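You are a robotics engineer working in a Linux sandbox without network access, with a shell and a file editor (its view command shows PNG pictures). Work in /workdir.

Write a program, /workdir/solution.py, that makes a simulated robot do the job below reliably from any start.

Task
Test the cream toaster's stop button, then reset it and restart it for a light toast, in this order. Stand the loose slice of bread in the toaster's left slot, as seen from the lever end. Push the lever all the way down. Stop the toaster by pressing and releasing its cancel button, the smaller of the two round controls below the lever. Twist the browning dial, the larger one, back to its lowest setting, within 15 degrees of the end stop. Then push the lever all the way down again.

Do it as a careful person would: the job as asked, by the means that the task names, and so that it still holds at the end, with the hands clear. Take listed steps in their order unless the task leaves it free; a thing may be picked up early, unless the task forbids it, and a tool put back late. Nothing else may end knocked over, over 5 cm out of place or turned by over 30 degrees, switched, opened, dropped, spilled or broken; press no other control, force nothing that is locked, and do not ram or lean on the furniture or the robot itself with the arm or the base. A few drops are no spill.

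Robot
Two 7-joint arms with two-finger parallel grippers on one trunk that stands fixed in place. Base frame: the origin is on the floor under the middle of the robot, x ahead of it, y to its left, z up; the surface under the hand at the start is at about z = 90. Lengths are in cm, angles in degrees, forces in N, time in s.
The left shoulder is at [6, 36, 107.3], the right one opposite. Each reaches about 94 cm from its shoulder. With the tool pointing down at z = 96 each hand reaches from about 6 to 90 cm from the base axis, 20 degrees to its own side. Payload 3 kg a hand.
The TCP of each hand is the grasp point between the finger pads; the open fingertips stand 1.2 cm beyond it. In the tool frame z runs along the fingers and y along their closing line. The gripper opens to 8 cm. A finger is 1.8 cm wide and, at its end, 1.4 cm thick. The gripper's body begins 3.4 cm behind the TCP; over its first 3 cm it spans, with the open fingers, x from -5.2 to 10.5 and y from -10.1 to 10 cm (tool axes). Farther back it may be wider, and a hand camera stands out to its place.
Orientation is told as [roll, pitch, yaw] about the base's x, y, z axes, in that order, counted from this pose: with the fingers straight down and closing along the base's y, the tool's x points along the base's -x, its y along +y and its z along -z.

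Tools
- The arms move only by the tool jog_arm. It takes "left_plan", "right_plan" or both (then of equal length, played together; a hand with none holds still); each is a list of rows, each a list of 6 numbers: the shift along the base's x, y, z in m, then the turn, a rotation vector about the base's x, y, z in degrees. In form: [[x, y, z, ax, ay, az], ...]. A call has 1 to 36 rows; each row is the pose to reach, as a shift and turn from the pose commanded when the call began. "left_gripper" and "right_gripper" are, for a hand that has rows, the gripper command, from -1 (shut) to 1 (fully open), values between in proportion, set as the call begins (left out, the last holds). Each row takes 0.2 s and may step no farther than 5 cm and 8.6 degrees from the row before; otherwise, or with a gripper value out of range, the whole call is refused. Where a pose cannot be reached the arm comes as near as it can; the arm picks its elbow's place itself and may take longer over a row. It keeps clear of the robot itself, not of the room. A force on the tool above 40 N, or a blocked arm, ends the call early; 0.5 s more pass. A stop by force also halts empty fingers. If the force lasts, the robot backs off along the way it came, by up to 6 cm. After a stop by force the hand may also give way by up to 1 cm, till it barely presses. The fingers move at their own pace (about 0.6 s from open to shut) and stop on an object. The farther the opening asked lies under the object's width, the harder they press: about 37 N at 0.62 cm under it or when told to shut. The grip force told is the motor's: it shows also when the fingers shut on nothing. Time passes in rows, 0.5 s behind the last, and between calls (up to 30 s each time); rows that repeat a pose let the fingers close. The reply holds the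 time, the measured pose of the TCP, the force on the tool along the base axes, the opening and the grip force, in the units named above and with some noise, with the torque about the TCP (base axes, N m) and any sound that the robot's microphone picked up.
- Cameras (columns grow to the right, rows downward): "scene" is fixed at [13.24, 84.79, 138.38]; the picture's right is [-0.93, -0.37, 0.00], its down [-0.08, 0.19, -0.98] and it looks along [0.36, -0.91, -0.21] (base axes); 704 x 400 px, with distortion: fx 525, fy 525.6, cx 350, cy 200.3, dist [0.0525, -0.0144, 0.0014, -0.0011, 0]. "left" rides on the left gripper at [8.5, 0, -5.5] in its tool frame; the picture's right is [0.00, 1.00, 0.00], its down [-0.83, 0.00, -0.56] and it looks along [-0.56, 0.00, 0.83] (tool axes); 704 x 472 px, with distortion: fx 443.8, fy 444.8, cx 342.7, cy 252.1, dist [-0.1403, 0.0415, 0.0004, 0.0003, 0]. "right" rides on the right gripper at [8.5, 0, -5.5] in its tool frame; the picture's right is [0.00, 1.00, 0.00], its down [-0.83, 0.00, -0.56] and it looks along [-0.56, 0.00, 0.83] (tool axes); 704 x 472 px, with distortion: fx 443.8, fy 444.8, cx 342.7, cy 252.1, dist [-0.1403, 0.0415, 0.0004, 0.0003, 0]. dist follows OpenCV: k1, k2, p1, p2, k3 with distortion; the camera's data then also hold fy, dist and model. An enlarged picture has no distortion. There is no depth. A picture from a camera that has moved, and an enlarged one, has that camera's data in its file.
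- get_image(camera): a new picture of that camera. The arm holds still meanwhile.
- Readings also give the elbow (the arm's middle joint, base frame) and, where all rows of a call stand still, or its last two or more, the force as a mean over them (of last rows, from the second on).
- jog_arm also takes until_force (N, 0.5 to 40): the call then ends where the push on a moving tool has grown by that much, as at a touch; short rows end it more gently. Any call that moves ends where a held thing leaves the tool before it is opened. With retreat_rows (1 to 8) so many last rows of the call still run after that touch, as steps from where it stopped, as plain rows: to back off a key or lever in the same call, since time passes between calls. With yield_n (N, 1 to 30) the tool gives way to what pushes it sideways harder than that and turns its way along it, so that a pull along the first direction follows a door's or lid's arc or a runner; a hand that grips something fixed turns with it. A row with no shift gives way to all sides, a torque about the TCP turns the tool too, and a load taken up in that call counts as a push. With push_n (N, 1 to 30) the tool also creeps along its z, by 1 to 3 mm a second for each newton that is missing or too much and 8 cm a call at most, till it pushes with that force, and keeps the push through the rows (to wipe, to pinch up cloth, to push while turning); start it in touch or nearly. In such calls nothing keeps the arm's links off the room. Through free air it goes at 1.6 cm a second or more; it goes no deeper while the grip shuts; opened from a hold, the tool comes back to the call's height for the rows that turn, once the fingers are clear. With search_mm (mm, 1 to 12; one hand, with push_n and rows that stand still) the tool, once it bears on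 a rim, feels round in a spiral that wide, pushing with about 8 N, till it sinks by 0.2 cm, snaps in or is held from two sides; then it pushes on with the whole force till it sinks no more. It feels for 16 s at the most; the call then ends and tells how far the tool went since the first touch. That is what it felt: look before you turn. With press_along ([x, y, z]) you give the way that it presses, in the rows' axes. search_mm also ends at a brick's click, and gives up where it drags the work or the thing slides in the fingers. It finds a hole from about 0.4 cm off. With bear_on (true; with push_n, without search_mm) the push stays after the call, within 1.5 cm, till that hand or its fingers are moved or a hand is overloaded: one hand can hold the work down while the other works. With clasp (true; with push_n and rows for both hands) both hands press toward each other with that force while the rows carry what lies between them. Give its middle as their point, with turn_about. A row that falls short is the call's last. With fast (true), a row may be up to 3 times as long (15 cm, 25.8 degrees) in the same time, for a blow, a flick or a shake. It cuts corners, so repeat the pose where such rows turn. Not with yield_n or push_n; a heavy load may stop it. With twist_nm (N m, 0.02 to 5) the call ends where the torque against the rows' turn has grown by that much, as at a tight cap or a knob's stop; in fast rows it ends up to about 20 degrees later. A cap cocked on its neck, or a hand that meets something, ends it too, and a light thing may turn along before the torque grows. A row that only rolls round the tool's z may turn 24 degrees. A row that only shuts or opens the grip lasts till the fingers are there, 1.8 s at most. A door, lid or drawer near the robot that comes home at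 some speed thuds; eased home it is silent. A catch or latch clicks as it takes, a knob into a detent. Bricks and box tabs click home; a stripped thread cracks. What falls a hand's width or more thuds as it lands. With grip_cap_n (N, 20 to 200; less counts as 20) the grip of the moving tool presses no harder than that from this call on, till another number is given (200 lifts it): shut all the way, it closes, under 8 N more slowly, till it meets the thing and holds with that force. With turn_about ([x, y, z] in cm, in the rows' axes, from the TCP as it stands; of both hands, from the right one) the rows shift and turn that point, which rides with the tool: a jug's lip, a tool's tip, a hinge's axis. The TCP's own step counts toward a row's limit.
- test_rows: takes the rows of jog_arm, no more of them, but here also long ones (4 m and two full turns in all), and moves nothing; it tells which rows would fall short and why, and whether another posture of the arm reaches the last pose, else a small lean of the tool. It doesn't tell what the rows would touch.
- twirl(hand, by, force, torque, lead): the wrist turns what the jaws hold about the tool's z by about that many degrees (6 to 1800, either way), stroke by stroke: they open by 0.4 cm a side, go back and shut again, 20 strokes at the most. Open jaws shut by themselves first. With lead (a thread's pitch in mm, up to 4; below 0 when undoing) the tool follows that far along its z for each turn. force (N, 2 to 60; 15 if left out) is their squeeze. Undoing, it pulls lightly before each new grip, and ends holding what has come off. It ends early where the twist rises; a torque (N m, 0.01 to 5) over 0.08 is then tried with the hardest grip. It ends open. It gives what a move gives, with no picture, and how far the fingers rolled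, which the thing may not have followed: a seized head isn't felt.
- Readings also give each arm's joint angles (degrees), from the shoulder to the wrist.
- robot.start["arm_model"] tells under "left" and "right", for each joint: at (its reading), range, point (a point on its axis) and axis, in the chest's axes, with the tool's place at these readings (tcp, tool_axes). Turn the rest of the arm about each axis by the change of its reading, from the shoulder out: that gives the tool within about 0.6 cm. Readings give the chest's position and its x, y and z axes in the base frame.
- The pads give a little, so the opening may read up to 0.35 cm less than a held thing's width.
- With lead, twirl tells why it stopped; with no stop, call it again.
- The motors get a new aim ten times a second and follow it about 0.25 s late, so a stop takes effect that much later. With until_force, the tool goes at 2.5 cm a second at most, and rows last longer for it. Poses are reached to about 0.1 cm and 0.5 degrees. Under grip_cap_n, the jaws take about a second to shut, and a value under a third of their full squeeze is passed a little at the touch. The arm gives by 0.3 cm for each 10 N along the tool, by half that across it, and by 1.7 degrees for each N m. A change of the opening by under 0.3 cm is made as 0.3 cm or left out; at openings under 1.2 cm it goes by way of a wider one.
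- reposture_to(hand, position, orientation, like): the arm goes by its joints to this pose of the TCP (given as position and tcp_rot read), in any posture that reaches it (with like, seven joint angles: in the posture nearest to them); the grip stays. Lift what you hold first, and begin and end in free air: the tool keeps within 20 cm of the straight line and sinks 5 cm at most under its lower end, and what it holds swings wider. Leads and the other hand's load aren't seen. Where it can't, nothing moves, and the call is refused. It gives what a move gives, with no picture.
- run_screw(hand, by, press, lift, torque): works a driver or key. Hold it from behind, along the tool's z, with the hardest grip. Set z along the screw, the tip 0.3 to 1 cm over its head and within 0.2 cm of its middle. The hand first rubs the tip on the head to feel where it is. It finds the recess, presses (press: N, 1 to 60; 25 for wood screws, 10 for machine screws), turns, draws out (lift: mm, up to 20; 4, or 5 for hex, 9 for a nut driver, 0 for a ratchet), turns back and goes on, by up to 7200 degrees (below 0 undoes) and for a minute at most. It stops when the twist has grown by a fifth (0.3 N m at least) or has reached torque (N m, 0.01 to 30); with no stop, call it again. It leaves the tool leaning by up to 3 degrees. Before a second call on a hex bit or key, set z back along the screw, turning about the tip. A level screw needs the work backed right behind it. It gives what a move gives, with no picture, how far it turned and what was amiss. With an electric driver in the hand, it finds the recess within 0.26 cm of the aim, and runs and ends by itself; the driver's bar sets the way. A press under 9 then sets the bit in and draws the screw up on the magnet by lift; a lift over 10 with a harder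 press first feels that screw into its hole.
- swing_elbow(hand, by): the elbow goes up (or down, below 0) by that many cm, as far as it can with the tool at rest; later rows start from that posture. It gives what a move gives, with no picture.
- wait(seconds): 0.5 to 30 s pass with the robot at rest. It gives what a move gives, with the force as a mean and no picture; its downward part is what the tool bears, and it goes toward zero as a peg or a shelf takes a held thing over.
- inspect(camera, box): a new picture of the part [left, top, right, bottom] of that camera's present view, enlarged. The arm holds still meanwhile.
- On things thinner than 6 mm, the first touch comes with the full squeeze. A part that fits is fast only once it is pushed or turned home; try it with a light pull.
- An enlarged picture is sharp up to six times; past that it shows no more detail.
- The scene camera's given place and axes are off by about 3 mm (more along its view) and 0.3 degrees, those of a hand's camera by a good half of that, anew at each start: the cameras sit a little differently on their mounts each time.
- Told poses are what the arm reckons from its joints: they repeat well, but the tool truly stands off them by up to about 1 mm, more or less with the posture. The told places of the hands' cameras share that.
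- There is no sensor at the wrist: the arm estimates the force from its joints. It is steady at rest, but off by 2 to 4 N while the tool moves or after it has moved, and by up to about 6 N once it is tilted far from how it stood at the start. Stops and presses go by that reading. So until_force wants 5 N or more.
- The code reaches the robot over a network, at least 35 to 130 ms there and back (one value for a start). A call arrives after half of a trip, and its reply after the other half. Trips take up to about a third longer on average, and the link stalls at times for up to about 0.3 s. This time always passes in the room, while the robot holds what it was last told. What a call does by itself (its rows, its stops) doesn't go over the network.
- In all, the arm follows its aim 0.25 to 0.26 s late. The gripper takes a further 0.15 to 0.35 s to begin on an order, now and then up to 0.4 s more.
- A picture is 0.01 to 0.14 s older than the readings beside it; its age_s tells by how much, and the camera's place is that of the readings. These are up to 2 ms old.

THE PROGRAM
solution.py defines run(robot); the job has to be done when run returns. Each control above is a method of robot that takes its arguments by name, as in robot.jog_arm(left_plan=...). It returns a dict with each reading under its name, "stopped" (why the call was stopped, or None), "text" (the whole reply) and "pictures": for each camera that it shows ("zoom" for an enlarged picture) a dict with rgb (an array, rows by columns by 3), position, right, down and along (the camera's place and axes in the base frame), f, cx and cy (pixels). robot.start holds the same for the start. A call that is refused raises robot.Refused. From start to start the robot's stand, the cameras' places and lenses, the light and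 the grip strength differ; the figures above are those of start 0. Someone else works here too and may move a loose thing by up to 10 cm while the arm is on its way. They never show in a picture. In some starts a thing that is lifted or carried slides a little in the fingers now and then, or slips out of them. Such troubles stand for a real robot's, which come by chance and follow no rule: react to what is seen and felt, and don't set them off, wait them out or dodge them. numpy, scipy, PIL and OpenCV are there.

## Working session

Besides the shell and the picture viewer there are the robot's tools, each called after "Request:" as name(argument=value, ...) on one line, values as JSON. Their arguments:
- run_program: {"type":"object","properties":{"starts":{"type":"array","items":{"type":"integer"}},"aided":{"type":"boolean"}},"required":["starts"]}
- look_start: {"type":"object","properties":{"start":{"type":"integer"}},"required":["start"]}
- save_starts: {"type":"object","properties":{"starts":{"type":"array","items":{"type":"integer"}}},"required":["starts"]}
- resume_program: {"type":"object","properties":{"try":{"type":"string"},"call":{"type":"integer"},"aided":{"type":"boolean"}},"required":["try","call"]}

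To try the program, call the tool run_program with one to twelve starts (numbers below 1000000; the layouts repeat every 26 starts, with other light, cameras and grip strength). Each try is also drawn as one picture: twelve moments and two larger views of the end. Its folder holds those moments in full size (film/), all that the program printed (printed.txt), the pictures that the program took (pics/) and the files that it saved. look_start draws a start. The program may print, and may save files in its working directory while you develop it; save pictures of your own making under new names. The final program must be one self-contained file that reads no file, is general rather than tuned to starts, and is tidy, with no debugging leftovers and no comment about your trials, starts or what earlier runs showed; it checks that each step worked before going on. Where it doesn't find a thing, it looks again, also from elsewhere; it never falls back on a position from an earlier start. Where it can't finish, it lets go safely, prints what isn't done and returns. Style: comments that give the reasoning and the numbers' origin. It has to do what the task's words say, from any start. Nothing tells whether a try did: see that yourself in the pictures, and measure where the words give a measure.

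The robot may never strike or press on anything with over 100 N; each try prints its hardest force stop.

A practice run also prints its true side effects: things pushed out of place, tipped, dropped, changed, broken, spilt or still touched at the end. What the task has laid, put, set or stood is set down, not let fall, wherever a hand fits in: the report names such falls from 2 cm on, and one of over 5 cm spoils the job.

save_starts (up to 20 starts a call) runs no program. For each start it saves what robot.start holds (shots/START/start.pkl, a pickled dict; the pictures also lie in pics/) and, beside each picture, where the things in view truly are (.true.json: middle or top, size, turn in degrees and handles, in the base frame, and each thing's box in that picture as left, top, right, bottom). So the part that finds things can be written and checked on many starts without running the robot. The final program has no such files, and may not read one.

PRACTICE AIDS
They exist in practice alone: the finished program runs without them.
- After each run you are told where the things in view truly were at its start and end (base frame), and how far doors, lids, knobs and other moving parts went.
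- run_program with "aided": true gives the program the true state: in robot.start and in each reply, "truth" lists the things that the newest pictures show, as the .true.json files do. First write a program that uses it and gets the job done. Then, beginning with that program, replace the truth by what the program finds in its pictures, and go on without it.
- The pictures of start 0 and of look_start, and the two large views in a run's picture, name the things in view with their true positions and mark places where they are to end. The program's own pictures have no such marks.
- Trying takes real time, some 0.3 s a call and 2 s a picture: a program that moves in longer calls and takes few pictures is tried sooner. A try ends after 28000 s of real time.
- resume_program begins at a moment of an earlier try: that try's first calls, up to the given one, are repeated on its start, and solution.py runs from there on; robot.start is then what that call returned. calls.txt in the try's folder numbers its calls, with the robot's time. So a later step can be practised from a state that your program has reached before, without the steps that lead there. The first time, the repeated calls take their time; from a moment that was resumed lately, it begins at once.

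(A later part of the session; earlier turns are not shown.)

```bash
cd /workdir; ls; ls dev runs; cat dev/lib.py
```

```text
dev
pics
runs
shots
solution.py
start0
dev:
e1.py
e2.py
e3.py
e4.py
e5.py
e6.py
e7.py
e8.py
e9.py
lib.py
m1.png
m2.png
mk.sh
mont.py
reach.py
short.sh
summ.py
summ2.py
tools.py
v.sh

runs:
003_start1
004_start1
005_start1
006_start1
007_start1
008_start1
009_start1
010_start1
011_start1
012_start1
import numpy as np, cv2, pickle, time
from scipy.spatial.transform import Rotation as Rot
np.set_printoptions(precision=2, suppress=True, linewidth=160)
R0 = np.diag([-1.0, 1.0, -1.0])
def unit(v):
    v=np.asarray(v,float); return v/np.linalg.norm(v)
def rot(axis,deg): return Rot.from_rotvec(unit(axis)*np.radians(deg)).as_matrix()
def rpy2R(rpy): return Rot.from_euler('xyz',rpy,degrees=True).as_matrix()@R0
def R2rpy(R): return Rot.from_matrix(R@R0).as_euler('xyz',degrees=True)
def frame(z,y):
    z=unit(z); y=np.asarray(y,float); y=unit(y-z*(y@z)); return np.column_stack([np.cross(y,z),y,z])
CAM_P=np.array([8.5,0,-5.5]); CAM_A=unit([-0.5619,0,0.8272])
def look_pose(cam,target,right):
    a=unit(np.asarray(target,float)-cam); r=np.asarray(right,float); r=unit(r-a*(r@a)); d=np.cross(a,r)
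    Ct=np.column_stack([[0,1,0],np.cross(CAM_A,[0,1,0]),CAM_A]); R=np.column_stack([r,d,a])@Ct.T
    return np.asarray(cam,float)-R@CAM_P,R
class Bot:
    def __init__(s,robot):
        s.r=robot; s.last=dict(robot.start); s.n=0
    def upd(s,rep):
        s.last.update({k:v for k,v in rep.items()}); s.rep=rep; return rep
    def pose(s,h): return np.array(s.last[h+'_position'],float),rpy2R(s.last[h+'_tcp_rot'])
    def rows(s,h,ways,step=4.0,ang=7.0,hold=0):
        p0,Q0=s.pose(h); p,Q=p0,Q0; out=[]
        for (p1,Q1) in ways:
            p1=np.asarray(p1,float); Q1=Q if Q1 is None else Q1
            rv=Rot.from_matrix(Q1@Q.T).as_rotvec()
            n=max(1,int(np.ceil(max(np.linalg.norm(p1-p)/step,np.degrees(np.linalg.norm(rv))/ang))))
            for i in range(1,n+1):
                out.append((p+(p1-p)*i/n,Rot.from_rotvec(rv*i/n).as_matrix()@Q))
            p,Q=p1,Q1
        return out+[out[-1]]*hold
    def rel(s,h,poses):
        p0,Q0=s.pose(h)
        return [[float(v) for v in list((p-p0)/100)+list(Rot.from_matrix(Q@Q0.T).as_rotvec(degrees=True))] for p,Q in poses]
    def path(s,h,ways,step=4.0,ang=7.0,hold=0,gap=None,tag='',**kw):
        poses=s.rows(h,ways,step,ang,hold)
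        while poses:
            a=dict(kw); a[h+'_plan']=s.rel(h,poses[:36]); poses=poses[36:]
            if gap is not None: a[h+'_gripper']=float(np.clip(gap/4-1,-1,1))
            rep=s.upd(s.r.jog_arm(**a))
            if rep['stopped']: break
        s.say(h,tag); return rep
    def move(s,h,p,Q=None,**kw): return s.path(h,[(p,Q)],**kw)
    def grip(s,h,gap,n=3,tag='grip',**kw):
        rep=s.upd(s.r.jog_arm(**{h+'_plan':[[0]*6]*n,h+'_gripper':float(np.clip(gap/4-1,-1,1))},**kw)); s.say(h,tag); return rep
    def repo(s,h,p,Q,like=None,tag='repo'):
        kw={} if like is None else {'like':[float(v) for v in like]}
        rep=s.upd(s.r.reposture_to(hand=h,position=[float(v) for v in p],orientation=[float(v) for v in R2rpy(Q)],**kw)); s.say(h,tag); return rep
    def say(s,h,tag=''):
        L=s.last; extra=[l for l in s.rep['text'].split('\n') if not l.startswith(('left_','right_','chest','clock','left joints','right joints','stopped'))]
        print(f"[{tag}] t={L['clock']:.1f} {h[0]} p={L[h+'_position']} r={L[h+'_tcp_rot']} F={L[h+'_contact_force']} gap={L[h+'_finger_gap']} gf={L[h+'_grip_force']} q={np.round(L[h+'_joint angles']).astype(int).tolist()}",(s.rep['stopped'] or '')[:75],' | '.join(extra)[:300])
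    def pic(s,cam,name=None,box=None):
        rep=s.r.get_image(camera=cam) if box is None else s.r.inspect(camera=cam,box=[int(v) for v in box])
        s.upd(rep); P=rep['pictures'][cam if box is None else 'zoom']
        if name:
            pickle.dump({'pic':P,'read':{k:v for k,v in rep.items() if k!='pictures'}},open(name+'.pkl','wb'))
        return P
    def zoom(s,cam,pt,half,name=None,P=None):
        P=P or s.r.start['pictures'].get(cam) or s.pic(cam)
        u,v=project(P,pt); r=half*P['f']/((np.asarray(pt)-P['position'])@P['along']); h,w=P['rgb'].shape[:2]
        return s.pic(cam,name,[max(0,u-r*1.4),max(0,v-r),min(w,u+r*1.4),min(h,v+r)])
def Kd(P): return np.array([[P['f'],0,P['cx']],[0,P.get('fy',P['f']),P['cy']],[0,0,1.]]),np.array(P.get('dist',np.zeros(5)),float)
def axes(P): return np.array([P['right'],P['down'],P['along']],float)
def project(P,X):
    X=np.asarray(X,float); K,d=Kd(P); c=(X.reshape(-1,3)-P['position'])@axes(P).T
    return cv2.projectPoints(c,np.zeros(3),np.zeros(3),K,d)[0].reshape(X.shape[:-1]+(2,))
def rays(P,uv):
    uv=np.asarray(uv,float); K,d=Kd(P)
    n=cv2.undistortPointsIter(uv.reshape(-1,1,2),K,d,None,None,(3,30,1e-6)).reshape(-1,2)
    return (np.column_stack([n,np.ones(len(n))])@axes(P)).reshape(uv.shape[:-1]+(3,))
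def hit(P,uv,pt,nrm=(0,0,1)):
    r=rays(P,uv); nrm=np.asarray(nrm,float); o=np.asarray(P['position'])
    return o+r*(((np.asarray(pt)-o)@nrm)/(r@nrm))[...,None]
def truth(rep,name):
    t=rep.get('truth')
    if isinstance(t,dict): t=t.get('things',t)
    for x in t or []:
        if x['name']==name: return x
from scipy.optimize import least_squares
class Kin:
    def __init__(s,start,h):
        m=start['arm_model'][h]; s.at=np.array(m['at']); s.rng=np.array(m['range']); s.pt=np.array(m['point'])+[0,0,107.3]
        s.ax=np.array([unit(a) for a in m['axis']]); s.tcp=np.array(m['tcp'])+[0,0,107.3]; s.Q=np.array(m['tool_axes']).T
        u,_,vt=np.linalg.svd(s.Q); s.Q=u@vt
    def fk(s,q):
        R=np.eye(3); t=np.zeros(3); pts=[]; axs=[]
        for i in range(7):
            pts.append(R@s.pt[i]+t); axs.append(R@s.ax[i])
            Ri=rot(s.ax[i],q[i]-s.at[i]); t=t+R@(s.pt[i]-Ri@s.pt[i]); R=R@Ri
        return R@s.tcp+t,R@s.Q,np.array(pts),np.array(axs)
    def ik(s,p,Q,q0,it=150):
        q=np.array(q0,float); mid=s.rng.mean(1); half=(s.rng[:,1]-s.rng[:,0])/2
        for k in range(it):
            P,R,pts,axs=s.fk(q); e=np.r_[(p-P)/30,Rot.from_matrix(Q@R.T).as_rotvec()]
            J=np.vstack([np.cross(axs,P-pts).T/30,axs.T]); Ji=J.T@np.linalg.inv(J@J.T+1e-3*np.eye(6))
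            dq=Ji@e-(np.eye(7)-Ji@J)@(((q-mid)/half)**5)*(0.2 if k<it-30 else 0)
            dq*=min(1,0.15/np.abs(dq).max()) if np.abs(dq).max()>0 else 1
            q=np.clip(q+np.degrees(dq),s.rng[:,0]+1,s.rng[:,1]-1)
        P,R,pts,_=s.fk(q)
        return q,np.linalg.norm(P-p)+np.degrees(Rot.from_matrix(Q@R.T).magnitude())/5,pts
def tb(b,tag=''):
    t=truth(b.rep,'slice of bread'); pl=truth(b.rep,'pie plate')
    print('   TRUTH',tag,t and (t['centre'],t.get('corners'),t.get('top_z')),'plate',pl and (pl['centre'],pl.get('tilt')))
def snap(b,pt,half=9,tag=''):
    b.zoom('scene',pt,half); tb(b,tag)
def scoop_frame(n,phi,theta,side):
    """n: inward horizontal normal of the edge; the tool comes phi off it; side=+1: tool azimuth = n turned by -phi"""
    n=unit([n[0],n[1],0]); zh=rot([0,0,1],-side*phi)@n; x=rot([0,0,1],side*90)@zh
    z=zh*np.sin(np.radians(theta))+np.array([0,0,-np.cos(np.radians(theta))])
    c=zh*np.cos(np.radians(theta))+np.array([0,0,np.sin(np.radians(theta))])
    return np.column_stack([x,np.cross(z,x),z]),zh,c
```

```bash
cd /workdir/dev; for f in e5.py e8.py e6.py e9.py tools.py mk.sh v.sh short.sh mont.py reach.py; do echo "=== $f"; cat $f; done
```

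```text
=== e5.py
def plate_z(r): return 90.95+np.clip(0.52*(r-5.0),0,1.45)
def snap(b,pt,half=9):
    b.zoom('left',pt,half,P=b.PL); tb(b)
def run(robot):
    b=Bot(robot); C=[58,-35,95]; pc=np.array([58,-30,0.]); d=np.array([0,-1.,0]); Z=np.array([0,0,1.])
    b.move('left',*look_pose([52,0,115],[58,-35,94],[1,0,0])); b.PL=b.pic('left')
    def pusher(s,lean):
        Q=rot(np.cross(Z,d),lean)@frame(-Z,np.cross(Z,-d))   # camera leads
        lead=pc+d*s; 
        z=max(plate_z(abs(s)),plate_z(np.hypot(s-1.7,1.2))-1.7*np.sin(np.radians(lean)))+0.3
        return lead+Z*z-Q@[0.9,0,1.2],Q
    p,Q=pusher(-5.4,14); print(Q)
    b.move('right',p+Z*5,Q,gap=0,tag='above')
    b.move('right',p,Q,step=1,until_force=6,tag='down'); snap(b,C)
    b.path('right',[pusher(s,l) for s,l in [(-4.5,14),(-3.5,10),(-2.5,5),(1.1,0)]],step=0.5,tag='push'); snap(b,C)
    p,Q=b.pose('right'); b.move('right',p-d*0.7+Z*8,Q); snap(b,C)
    t=truth(b.rep,'slice of bread'); cs=np.array(t['corners']); e=(cs[0]+cs[3])/2; n=unit(np.cross(cs[0]-cs[3],Z)); n*=np.sign(n@-d)
    Q,zh,c=scoop_frame(n,35,42,1); print(e,n,Q)
    g=5.6; under=e*[1,1,0]+Z*92.5
    tcp=under-Q@[0,0,-0.6]+c*g/2
    b.path('right',[(tcp-n*3+Z*8,Q),(tcp-n*3,Q)],gap=g,tag='pre'); snap(b,C)
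    b.move('right',tcp,Q,step=0.6,tag='in'); snap(b,C)
    tcp=tcp+Z*1.8+n*0.6
    b.move('right',tcp,Q,step=0.5,tag='rise'); snap(b,C)
    b.move('right',tcp-c*0.5,Q,step=0.2,gap=3,tag='close'); snap(b,C)
    for g in (1.8,1.2):
        b.grip('right',g); snap(b,C)
    p,Q=b.pose('right'); Qv=rot([0,1,0],-35)@R0
    b.move('right',p+Z*4+n*2,Q,step=1); snap(b,C+Z*2,11)
    b.move('right',p+Z*12+n*4,Qv,step=1,ang=4); snap(b,C+Z*7,11)
    b.zoom('scene',b.pose('right')[0]-Z*4,8)
=== e8.py
def run(robot):
    b=Bot(robot); fx,fy=72.8,-5.0; Z=np.array([0,0,1.]); n=np.array([0.07,1,0]); G=0.8
    def tilt(phi): return rot([0,1,0],-phi)@R0
    b.grip('right',G,n=6); PL=b.pic('left')
    p,Q=b.pose('right')
    b.path('right',[(p+Z*4+n*2,Q),(p+Z*12+n*4,tilt(35))],step=1,ang=4); b.zoom('left',[58,-34,104],8,P=PL); tb(b)
    b.upd(robot.wait(seconds=8)); b.say('right'); b.zoom('left',[58,-34,104],8,P=PL); tb(b)
    b.move('left',*look_pose([66,22,128],[83,-3,112],[1,0.6,0])); PL=b.pic('left')
    def snap(): b.zoom('left',[82,-3,112],11,P=PL); tb(b)
    b.path('right',[([62,-25,121],tilt(36)),([83.5,fy+2.75,119.3],tilt(36))],step=3,tag='over'); snap(); b.pic('right')
    for z,phi in[(116,32),(112.5,26),(111.3,26),(110.6,26)]:
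        b.move('right',[83.8,fy+2.75,z],tilt(phi),step=1,until_force=6,tag='down'); snap()
    b.grip('right',3.5); snap()
    b.move('right',[79,fy+2.75,117],tilt(30))
    b.zoom('left',[84,-3,111],5,P=PL); tb(b)
=== e6.py
def run(robot):
    b=Bot(robot); fx,fy=72.8,-5.0; Z=np.array([0,0,1.])
    def tilt(phi): return rot([0,1,0],-phi)@R0
    b.move('left',*look_pose([66,22,128],[83,-3,112],[1,0.6,0])); PL=b.pic('left')
    def snap(): b.zoom('left',[82,-3,112],11,P=PL); tb(b)
    b.path('right',[([62,-25,121],tilt(36)),([83.5,fy+2.75,119.3],tilt(36))],step=3,tag='over'); snap(); b.pic('right')
    for z,phi in[(116,32),(113.5,28),(112,26),(111,26),(110.6,26)]:
        b.move('right',[83.8,fy+2.75,z],tilt(phi),step=1,until_force=6,tag='down'); snap()
    b.pic('right')
    b.grip('right',3.5); snap()
    b.move('right',[79,fy+2.75,117],tilt(30)); snap()
    b.move('right',[65,fy,112],tilt(55),gap=0); b.pic('right')
    b.move('right',[fx-1.95,fy,109],tilt(55),step=1,until_force=8,tag='above lever'); b.pic('right')
    for z in (108,107,105,103,101.5,100.8,100.4,100.0):
        r=b.move('right',[fx-1.95,fy,z],tilt(55),step=1,hold=3,until_force=25,tag='lever'); 
        if r['stopped']: break
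    b.zoom('scene',[fx,fy,102],12); print(truth(b.rep,'toaster lever'))
    b.move('right',b.pose('right')[0]+[-3,0,2],step=1);b.zoom('scene',[fx,fy,102],12); print(truth(b.rep,'toaster lever')); snap()
=== e9.py
def run(robot):
    b=Bot(robot); fx,fy=72.8,-5.0; Z=np.array([0,0,1.]); X=np.array([1.,0,0]); h='right'
    def tilt(phi): return rot([0,1,0],-phi)@R0
    def tr():
        print('   ',[(n[8:],truth(b.rep,n)['now']) for n in('toaster lever','toaster cancel button','toaster browning dial') if truth(b.rep,n)], truth(b.rep,'toaster') and truth(b.rep,'toaster')['centre'])
    b.move('left',*look_pose([62,22,106],[72,-5,97],[1,0.3,0])); PL=b.pic('left')
    def snap(): b.zoom('left',[70,-5,97],8,P=PL); tr()
    Q=tilt(45); g=3.0
    btn=np.array([fx-0.5,fy+3,93.9]); tip=Q@[-0.8,-(g/2+0.7),1.1]
    b.move(h,btn-tip-X*3+Z*1,Q,gap=g); b.move(h,btn-tip-X*1,Q,step=1); snap(); b.pic(h)
    b.move(h,btn-tip+X*0.6,Q,step=0.15,until_force=12,tag='press'); snap()
    b.move(h,btn-tip-X*3,Q,step=1,tag='back'); snap()
    dial=np.array([fx,fy-3,93.8]); pad=tilt(42)@[0,0,0.3]
    def at(psi,out):
        T=rot(X,psi); return dial+T@(-X*out-pad),T@tilt(42)
    b.move(h,*at(20,4.5),gap=4.2,tag='pre')
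    for k in range(3):
        b.move(h,*at(20,1.4),step=0.6,until_force=7,tag='in'); snap()
        b.grip(h,0,grip_cap_n=20,n=6); 
        r=b.path(h,[at(a,1.4) for a in np.linspace(16,-20,10)],twist_nm=0.3,tag='turn'); print(r['right_moment']); snap()
        b.grip(h,4.2)
        b.path(h,[at(a,1.6) for a in np.linspace(-16,20,7)],tag='return')
    b.move(h,*at(0,6)); snap(); b.pic(h)
=== tools.py
import sys; sys.path.insert(0,'/workdir/dev')
from lib import *
import json,glob
def L(run,name): return pickle.load(open(glob.glob(f'/workdir/runs/{run}*')[0]+f'/{name}.pkl','rb'))['pic']
def LP(path):
    P=json.load(open(path.replace('.png','.json')))
    P={k:(np.array(v,float) if isinstance(v,list) else v) for k,v in P.items()}
    P['rgb']=cv2.imread(path)[:,:,::-1].copy(); return P
def ortho(P,o,u,v,nu,nv,res):
    a,b=np.meshgrid(np.arange(nu)*res,np.arange(nv)*res)
    X=np.asarray(o,float)+a[...,None]*np.asarray(u,float)+b[...,None]*np.asarray(v,float)
    uv=project(P,X).astype(np.float32)
    return cv2.remap(P['rgb'],uv[...,0],uv[...,1],cv2.INTER_CUBIC)
def grid(im,px,lab0,lab1):
    im=im.copy()
    for i in range(0,im.shape[1],px):
        im[:,i]=im[:,i]*0.7+np.array([0,0,255])*0.3
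        if (i//px)%2==0: cv2.putText(im,str(lab0(i//px)),(i,10),0,0.35,(255,0,0))
    for i in range(0,im.shape[0],px):
        im[i]=im[i]*0.7+np.array([0,0,255])*0.3
        if (i//px)%2==0: cv2.putText(im,str(lab1(i//px)),(0,i),0,0.35,(255,0,0))
    return im
def save(n,im): cv2.imwrite('/workdir/dev/'+n+'.png',np.ascontiguousarray(im[:,:,::-1]))
=== mk.sh
#!/bin/bash
cat /workdir/dev/lib.py /workdir/dev/$1 > /workdir/solution.py
=== v.sh
#!/bin/bash
# montage of a run's own pictures: v.sh RUNPREFIX cols scale [glob]
cd /workdir; d=$(ls -d runs/$1* | head -1)
python3 dev/mont.py dev/m1.png $2 $3 $(ls $d/pics/${4:-*}.png | grep -v '/000_')
=== short.sh
#!/bin/bash
d=$(ls -d /workdir/runs/$1* | head -1); cut -c1-${2:-220} $d/printed.txt
=== mont.py
import sys,cv2,numpy as np
def mont(files,cols,out,scale=1.0):
    ims=[cv2.imread(f) for f in files]
    h=max(i.shape[0] for i in ims); w=max(i.shape[1] for i in ims)
    rows=(len(ims)+cols-1)//cols
    M=np.zeros((rows*h,cols*w,3),np.uint8)
    for k,i in enumerate(ims):
        M[k//cols*h:k//cols*h+i.shape[0],k%cols*w:k%cols*w+i.shape[1]]=i
    if scale!=1: M=cv2.resize(M,None,fx=scale,fy=scale,interpolation=cv2.INTER_AREA)
    cv2.imwrite(out,M)
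if __name__=='__main__':
    mont(sys.argv[4:],int(sys.argv[2]),sys.argv[1],float(sys.argv[3]))
=== reach.py
from tools import *
st=pickle.load(open('/workdir/shots/1/start.pkl','rb'))
K={h:Kin(st,h) for h in('left','right')}
def show(tag,h,p,Q):
    q,e,pts=K[h].ik(np.array(p,float),Q,K[h].at)
    print(tag,h[0],np.round(p,1),'err %.2f'%e,np.round(q).astype(int),'wrist',np.round(pts[4]),'d %.1f'%np.linalg.norm(pts[4]-pts[0]))
if __name__=='__main__':
  for fx,fy in[(72.8,-5),(67.8,-15)]:
    for phi in(22,28,35):
        for z in(119.5,110.5): show(f'slot {phi}','right',[fx+11,fy+2.75,z],rot([0,1,0],-phi)@R0)
    for h in('right','left'):
        for phi in(30,45):
            for z in(108.5,100): show(f'lever {phi}',h,[fx-2.5,fy,z],rot([0,1,0],-phi)@R0)
        for psi in(-22,0,22): show(f'dial {psi}',h,[fx-1.6,fy-3,94],rot([1,0,0],psi)@rot([0,1,0],-42)@R0)
```

```bash
cd /workdir; python3 dev/mont.py dev/m1.png 3 0.7 shots/{0,1,2}/pics/000_right.png shots/{0,1,2}/pics/000_left.png shots/{0,1,2}/pics/000_scene.png; ls runs/003_start1 runs/003_start1/pics; ls pics; cat shots/1/pics/000_right.true.json | python3 -c "
import json,sys
t=json.load(sys.stdin)
print(type(t))
for x in (t if isinstance(t,list) else t.get('things',t)): print(x)"; nproc; python3 -c "import cv2,scipy,numpy;print(cv2.__version__,scipy.__version__,numpy.__version__)"
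```

```text
runs/003_start1:
calls.txt
ctl.pkl
film
film.png
front1.pkl
hand1.pkl
hand2.pkl
pics
plate_obl.pkl
plate_top.pkl
printed.txt
solution.py
tfront.pkl
top1.pkl

runs/003_start1/pics:
000_left.json
000_left.png
000_right.json
000_right.png
000_scene.json
000_scene.png
003_right.json
003_right.png
006_right.json
006_right.png
007_zoom.json
007_zoom.png
010_right.json
010_right.png
013_right.json
013_right.png
014_zoom.json
014_zoom.png
015_zoom.json
015_zoom.png
016_right.json
016_right.png
017_zoom.json
017_zoom.png
<class 'dict'>
{'name': 'slice of bread', 'centre': [57.9, -30.0, 91.7], 'corners': [[62.8, -34.6, 92.1], [61.8, -24.5, 92.0], [52.3, -26.2, 92.0], [53.0, -34.8, 92.0]], 'top_z': 92.9, 'box': [363, 49, 486, 184]}
{'name': 'toaster lever', 'centre': [83.1, -5.0, 102.6], 'handles': [[71.2, -5.0, 106.3]], 'moves': 'slides', 'axis': [0.0, 0.0, -1.0], 'now': -0.0, 'shut_open': [0.0, 7.6], 'box': [694, 325, 725, 353]}
{'name': 'toaster cancel button', 'centre': [72.5, -2.0, 93.8], 'handles': [[72.4, -2.0, 93.8]], 'moves': 'slides', 'axis': [1.0, 0.0, 0.0], 'now': -0.0, 'shut_open': [0.0, 0.2], 'box': [658, 261, 672, 271]}
{'name': 'toaster browning dial', 'centre': [72.2, -8.0, 93.8], 'handles': [[72.1, -8.0, 93.8]], 'moves': 'turns', 'axis': [1.0, 0.0, 0.0], 'pivot': [72.8, -8.0, 93.8], 'now': 100.0, 'shut_open': [0.0, 250.0], 'box': [604, 254, 629, 274]}
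{'name': 'pie plate', 'centre': [58.0, -30.0, 91.2], 'size': [17.0, 16.2, 2.4], 'yaw': -90.0, 'tilt': 0, 'foot_top_z': [90.0, 92.4], 'box': [327, 18, 522, 208]}
{'name': 'kernel cup', 'centre': [56.4, 20.2, 93.0], 'size': [13.6, 6.8, 6.0], 'yaw': -120.0, 'tilt': 0, 'foot_top_z': [90.0, 96.0]}
{'name': 'bag of bread', 'centre': [87.7, -45.2, 96.3], 'size': [32.7, 12.0, 12.6], 'yaw': -80.0, 'tilt': 3, 'foot_top_z': [89.7, 102.9], 'box': [133, 309, 421, 455]}
2
4.12.0 1.16.1 2.3.5
```

View /workdir/dev/m1.png

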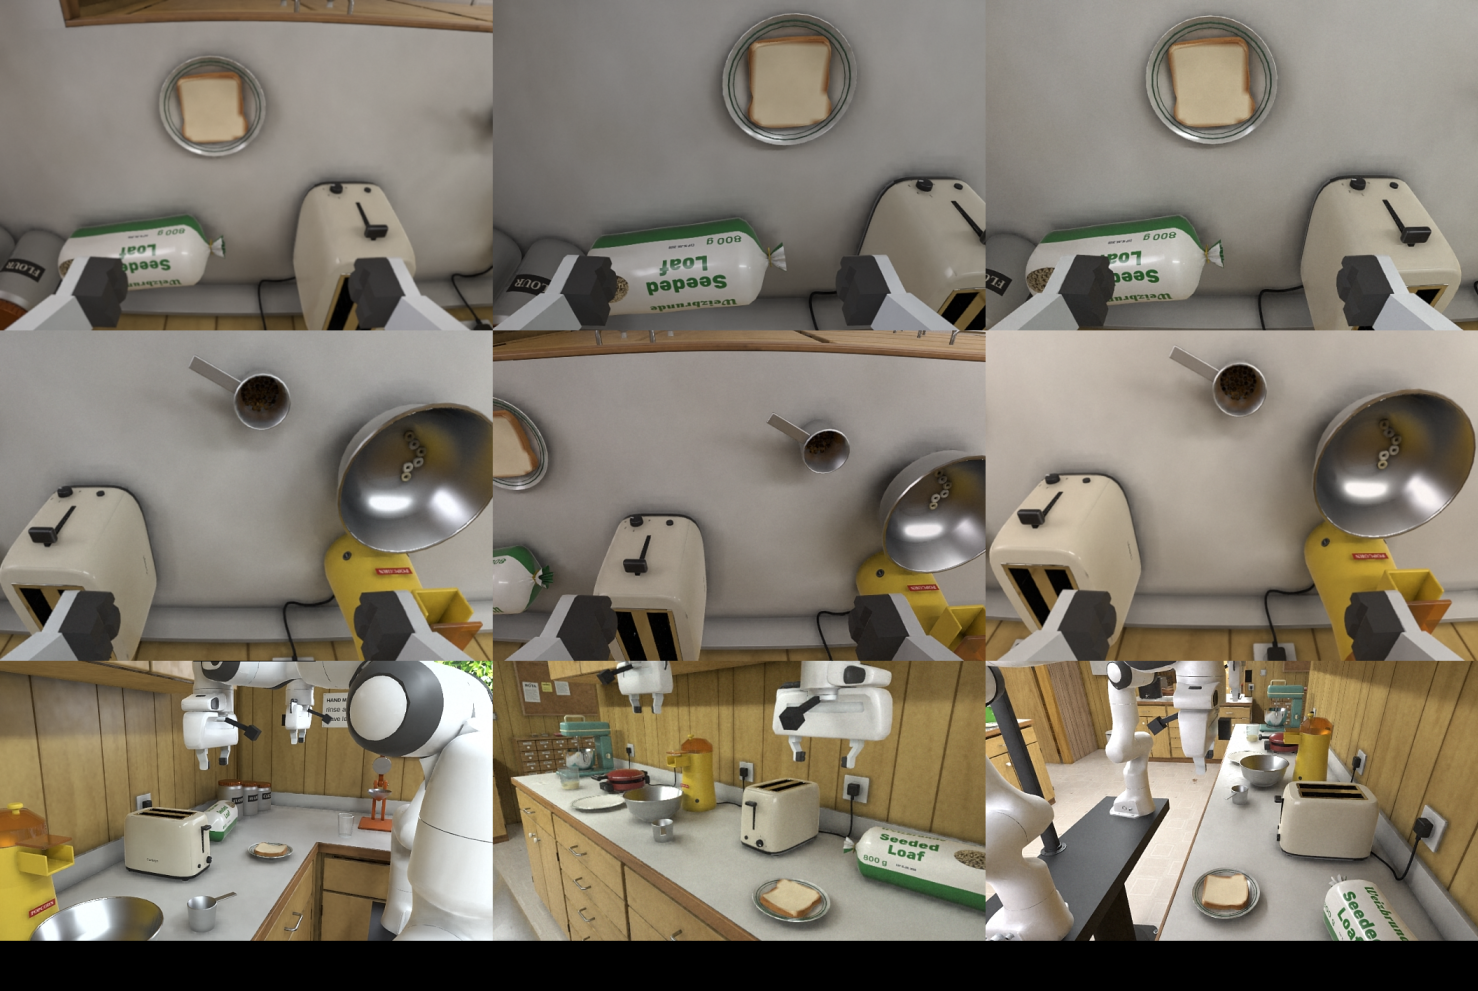

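```bash
cd /workdir; python3 dev/mont.py dev/m1.png 3 0.75 runs/003_start1/pics/{003_right,006_right,010_right,013_right,014_zoom,016_right}.png; cat runs/003_start1/solution.py | tail -25; for r in 008 009 010 011 012; do ls runs/${r}*/pics | grep png | tr '\n' ' '; echo; done
```

```text
    return (np.column_stack([n,np.ones(len(n))])@axes(P)).reshape(uv.shape[:-1]+(3,))
def hit(P,uv,pt,nrm=(0,0,1)):
    r=rays(P,uv); nrm=np.asarray(nrm,float); o=np.asarray(P['position'])
    return o+r*(((np.asarray(pt)-o)@nrm)/(r@nrm))[...,None]
def truth(rep,name):
    t=rep.get('truth')
    if isinstance(t,dict): t=t.get('things',t)
    for x in t or []:
        if x['name']==name: return x
def run(robot):
    import os; print(os.getcwd(), os.listdir('.'), os.path.exists('/workdir/dev/lib.py'))
    b=Bot(robot); print(robot.start.get('truth'))
    # start 1: toaster front x=72.8,y=-5 ; plate 58,-30
    b.move('left',[40,25,132])
    b.move('right',*look_pose([58,-30,115],[58,-30,91],[0,1,0]),tag='plate'); b.pic('right','plate_top')
    print(b.rep['text'])
    b.move('right',*look_pose([40,-30,110],[58,-30,91],[0,1,0]),tag='plate2'); b.pic('right','plate_obl')
    b.zoom('scene',b.pose('right')[0]+[-5,0,5],16,'hand1')
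    b.move('right',[52,-15,128],R0)
    b.move('right',*look_pose([66,-5,135],[80,-5,109],[0,1,0]),tag='top'); b.pic('right','top1')
    b.move('right',*look_pose([45,-5,120],[72,-5,100],[0,1,0]),tag='front'); b.pic('right','front1')
    b.zoom('scene',b.pose('right')[0]+[-8,0,0],16,'hand2')
    b.zoom('scene',[72.8,-5,99],11,'tfront')
    P=b.pic('right')
    b.zoom('right',[72.8,-5,94],4,'ctl',P=P)
000_left.png 000_right.png 000_scene.png 002_left.png 006_zoom.png 009_zoom.png 011_zoom.png 014_zoom.png 016_zoom.png 018_zoom.png 020_zoom.png 023_zoom.png 025_zoom.png 027_zoom.png 030_zoom.png 031_zoom.png 
032_zoom.png 034_left.png 037_zoom.png 038_right.png 040_zoom.png 042_zoom.png 044_zoom.png 047_zoom.png 049_zoom.png 050_right.png 052_zoom.png 054_zoom.png 057_right.png 059_right.png 071_scene.png 072_zoom.png 074_scene.png 075_zoom.png 076_zoom.png 
033_zoom.png 035_left.png 039_zoom.png 040_right.png 042_zoom.png 044_zoom.png 046_zoom.png 049_zoom.png 051_zoom.png 052_right.png 054_zoom.png 056_zoom.png 057_zoom.png 
021_zoom.png 024_left.png 026_zoom.png 029_zoom.png 031_left.png 034_zoom.png 035_right.png 037_zoom.png 039_zoom.png 042_zoom.png 044_zoom.png 046_zoom.png 048_zoom.png 
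078_zoom.png 080_left.png 084_zoom.png 085_right.png 087_zoom.png 089_zoom.png 093_zoom.png 097_zoom.png 102_zoom.png 106_zoom.png 110_zoom.png 114_zoom.png 119_zoom.png 120_right.png 
```

View /workdir/dev/m1.png

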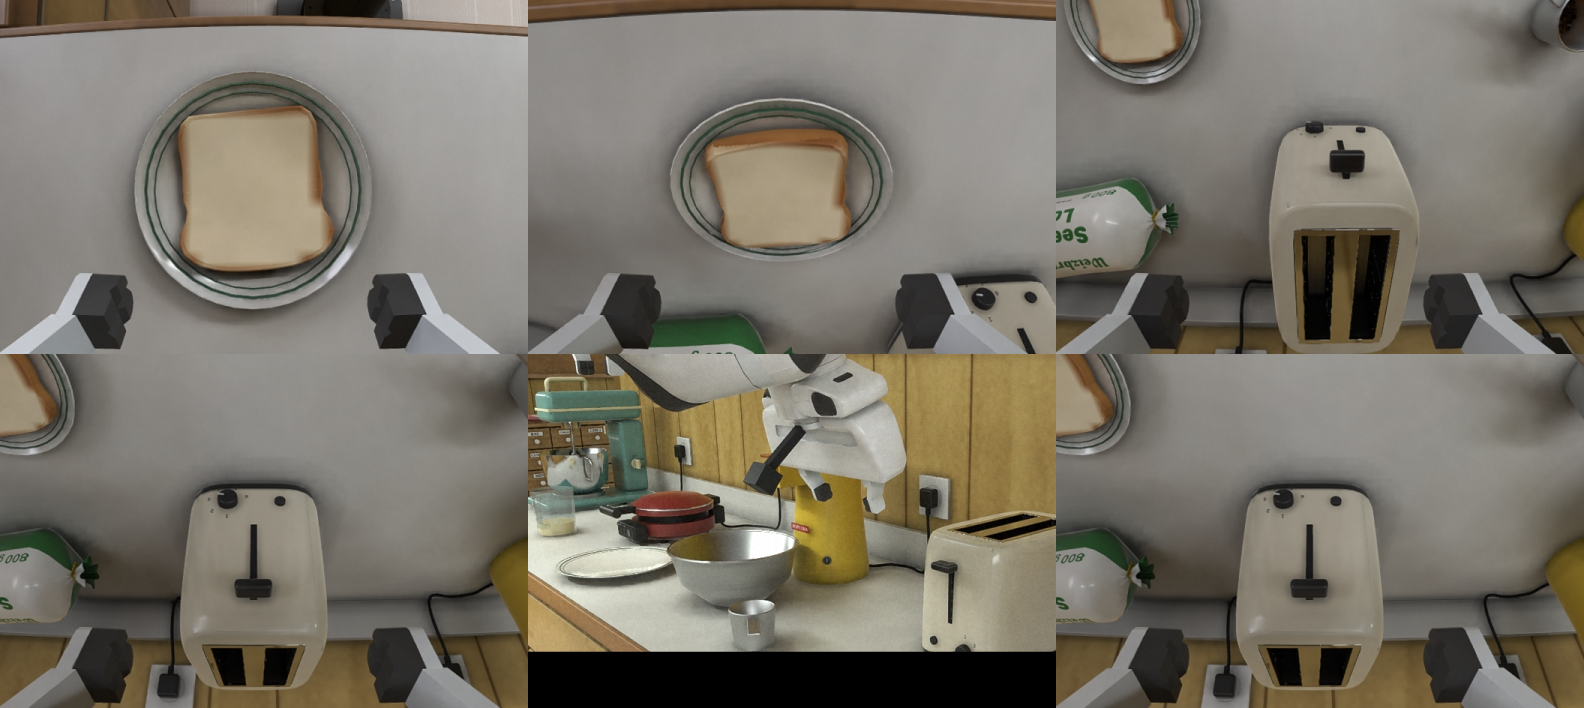

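```bash
cd /workdir; dev/v.sh 011 4 0.6; dev/short.sh 011 200 | tail -40
```

```text
[grip] t=25.0 r p=[58.27, -38.01, 95.42] r=[42.3, -0.1, -39.2] F=[1.0, -0.6, 1.3] gap=0.84 gf=0.3 q=[4, 2, -12, 139, 73, 38, -29]  
[] t=29.6 r p=[58.62, -34.08, 107.44] r=[-0.2, -34.8, 0.1] F=[1.3, -3.2, -0.4] gap=0.76 gf=0.3 q=[-8, -15, 10, 148, 3, 12, 0]  
   TRUTH  ([59.6, -34.1, 102.5], [[65.8, -33.9, 101.5], [65.6, -32.9, 101.5], [53.3, -34.3, 104.3], [53.5, -35.5, 104.4]], 108.9) plate ([58.0, -30.0, 91.2], 0)
[] t=38.2 r p=[58.66, -34.02, 107.41] r=[-0.1, -34.8, 0.0] F=[1.0, -3.0, -0.6] gap=0.76 gf=0.1 q=[-8, -14, 10, 148, 3, 12, 0]  
   TRUTH  ([59.6, -34.0, 102.5], [[65.7, -33.9, 101.5], [65.6, -32.9, 101.4], [53.3, -34.0, 104.3], [53.4, -35.2, 104.3]], 108.9) plate ([58.0, -30.0, 91.2], 0)
[] t=40.5 l p=[71.57, 13.66, 127.14] r=[1.2, -28.0, -57.1] F=[0.4, 0.8, -0.8] gap=8.02 gf=0.1 q=[17, 12, -3, 81, 20, 66, -47]  
[over] t=44.5 r p=[83.46, -2.31, 119.38] r=[-0.1, -36.0, 0.2] F=[1.0, -0.8, 0.3] gap=0.76 gf=0.5 q=[14, 44, 24, 49, -38, 60, 38]  
   TRUTH  ([84.1, -2.9, 114.5], [[89.7, -2.9, 110.8], [89.8, -1.3, 113.6], [77.9, -2.7, 116.8], [79.6, -5.6, 110.3]], 120.6) plate None
[down] t=46.5 r p=[83.77, -2.17, 115.95] r=[-0.2, -32.0, 0.3] F=[1.8, -1.8, 0.9] gap=0.76 gf=0.7 q=[14, 48, 24, 47, -36, 62, 36]  
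   TRUTH  ([84.0, -1.6, 111.6], [[89.7, -0.5, 110.8], [78.3, 0.0, 112.9], [79.8, -4.7, 110.0], [89.1, -2.4, 107.3]], 117.0) plate None
[down] t=48.5 r p=[83.84, -2.25, 112.49] r=[0.2, -26.1, -0.2] F=[0.8, -0.9, 1.1] gap=0.76 gf=0.1 q=[16, 54, 25, 39, -34, 68, 34]  
   TRUTH  ([83.3, -1.8, 108.7], [[88.8, -0.8, 108.1], [78.0, 0.0, 111.1], [78.2, -3.4, 109.2], [88.9, -2.0, 109.8]], 113.8) plate ([58.0, -30.0, 91.2], 0)
[down] t=49.7 r p=[83.79, -2.25, 111.36] r=[-0.2, -25.8, -0.1] F=[0.9, -1.5, 0.8] gap=0.76 gf=0.3 q=[15, 53, 24, 41, -34, 67, 35]  
   TRUTH  ([83.2, -1.8, 108.0], [[88.7, -0.8, 108.1], [78.2, 0.0, 110.9], [78.3, -3.4, 109.2], [88.4, -2.4, 110.8]], 113.4) plate ([58.0, -30.0, 91.2], 0)
[down] t=50.6 r p=[83.76, -2.23, 110.61] r=[0.2, -26.2, -0.2] F=[1.2, -1.6, 1.4] gap=0.76 gf=0.3 q=[14, 52, 25, 45, -34, 64, 36]  
   TRUTH  ([83.2, -1.8, 107.6], [[88.7, -0.7, 107.7], [78.3, 0.0, 110.7], [78.4, -3.4, 109.1], [88.3, -2.4, 110.4]], 113.1) plate ([58.0, -30.0, 91.2], 0)
[grip] t=52.2 r p=[83.79, -2.3, 110.59] r=[0.2, -26.1, 0.2] F=[1.3, -1.9, 1.0] gap=3.46 gf=0.0 q=[14, 52, 25, 46, -34, 64, 35]  
   TRUTH  ([83.2, -1.6, 107.8], [[89.0, -0.8, 108.6], [78.5, 0.5, 111.4], [77.7, -2.5, 109.1], [88.7, -2.2, 110.6]], 113.1) plate ([58.0, -30.0, 91.2], 0)
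[] t=53.5 r p=[79.07, -2.25, 116.96] r=[-0.2, -30.0, -0.2] F=[1.6, -0.6, 1.4] gap=3.46 gf=0.0 q=[11, 35, 25, 65, -34, 58, 41]  
   TRUTH  ([83.3, -1.6, 107.9], [[89.0, -0.8, 108.6], [78.8, 0.7, 112.2], [77.7, -2.6, 109.1], [89.0, -1.8, 108.5]], 113.2) plate ([58.0, -30.0, 91.2], 0)
```

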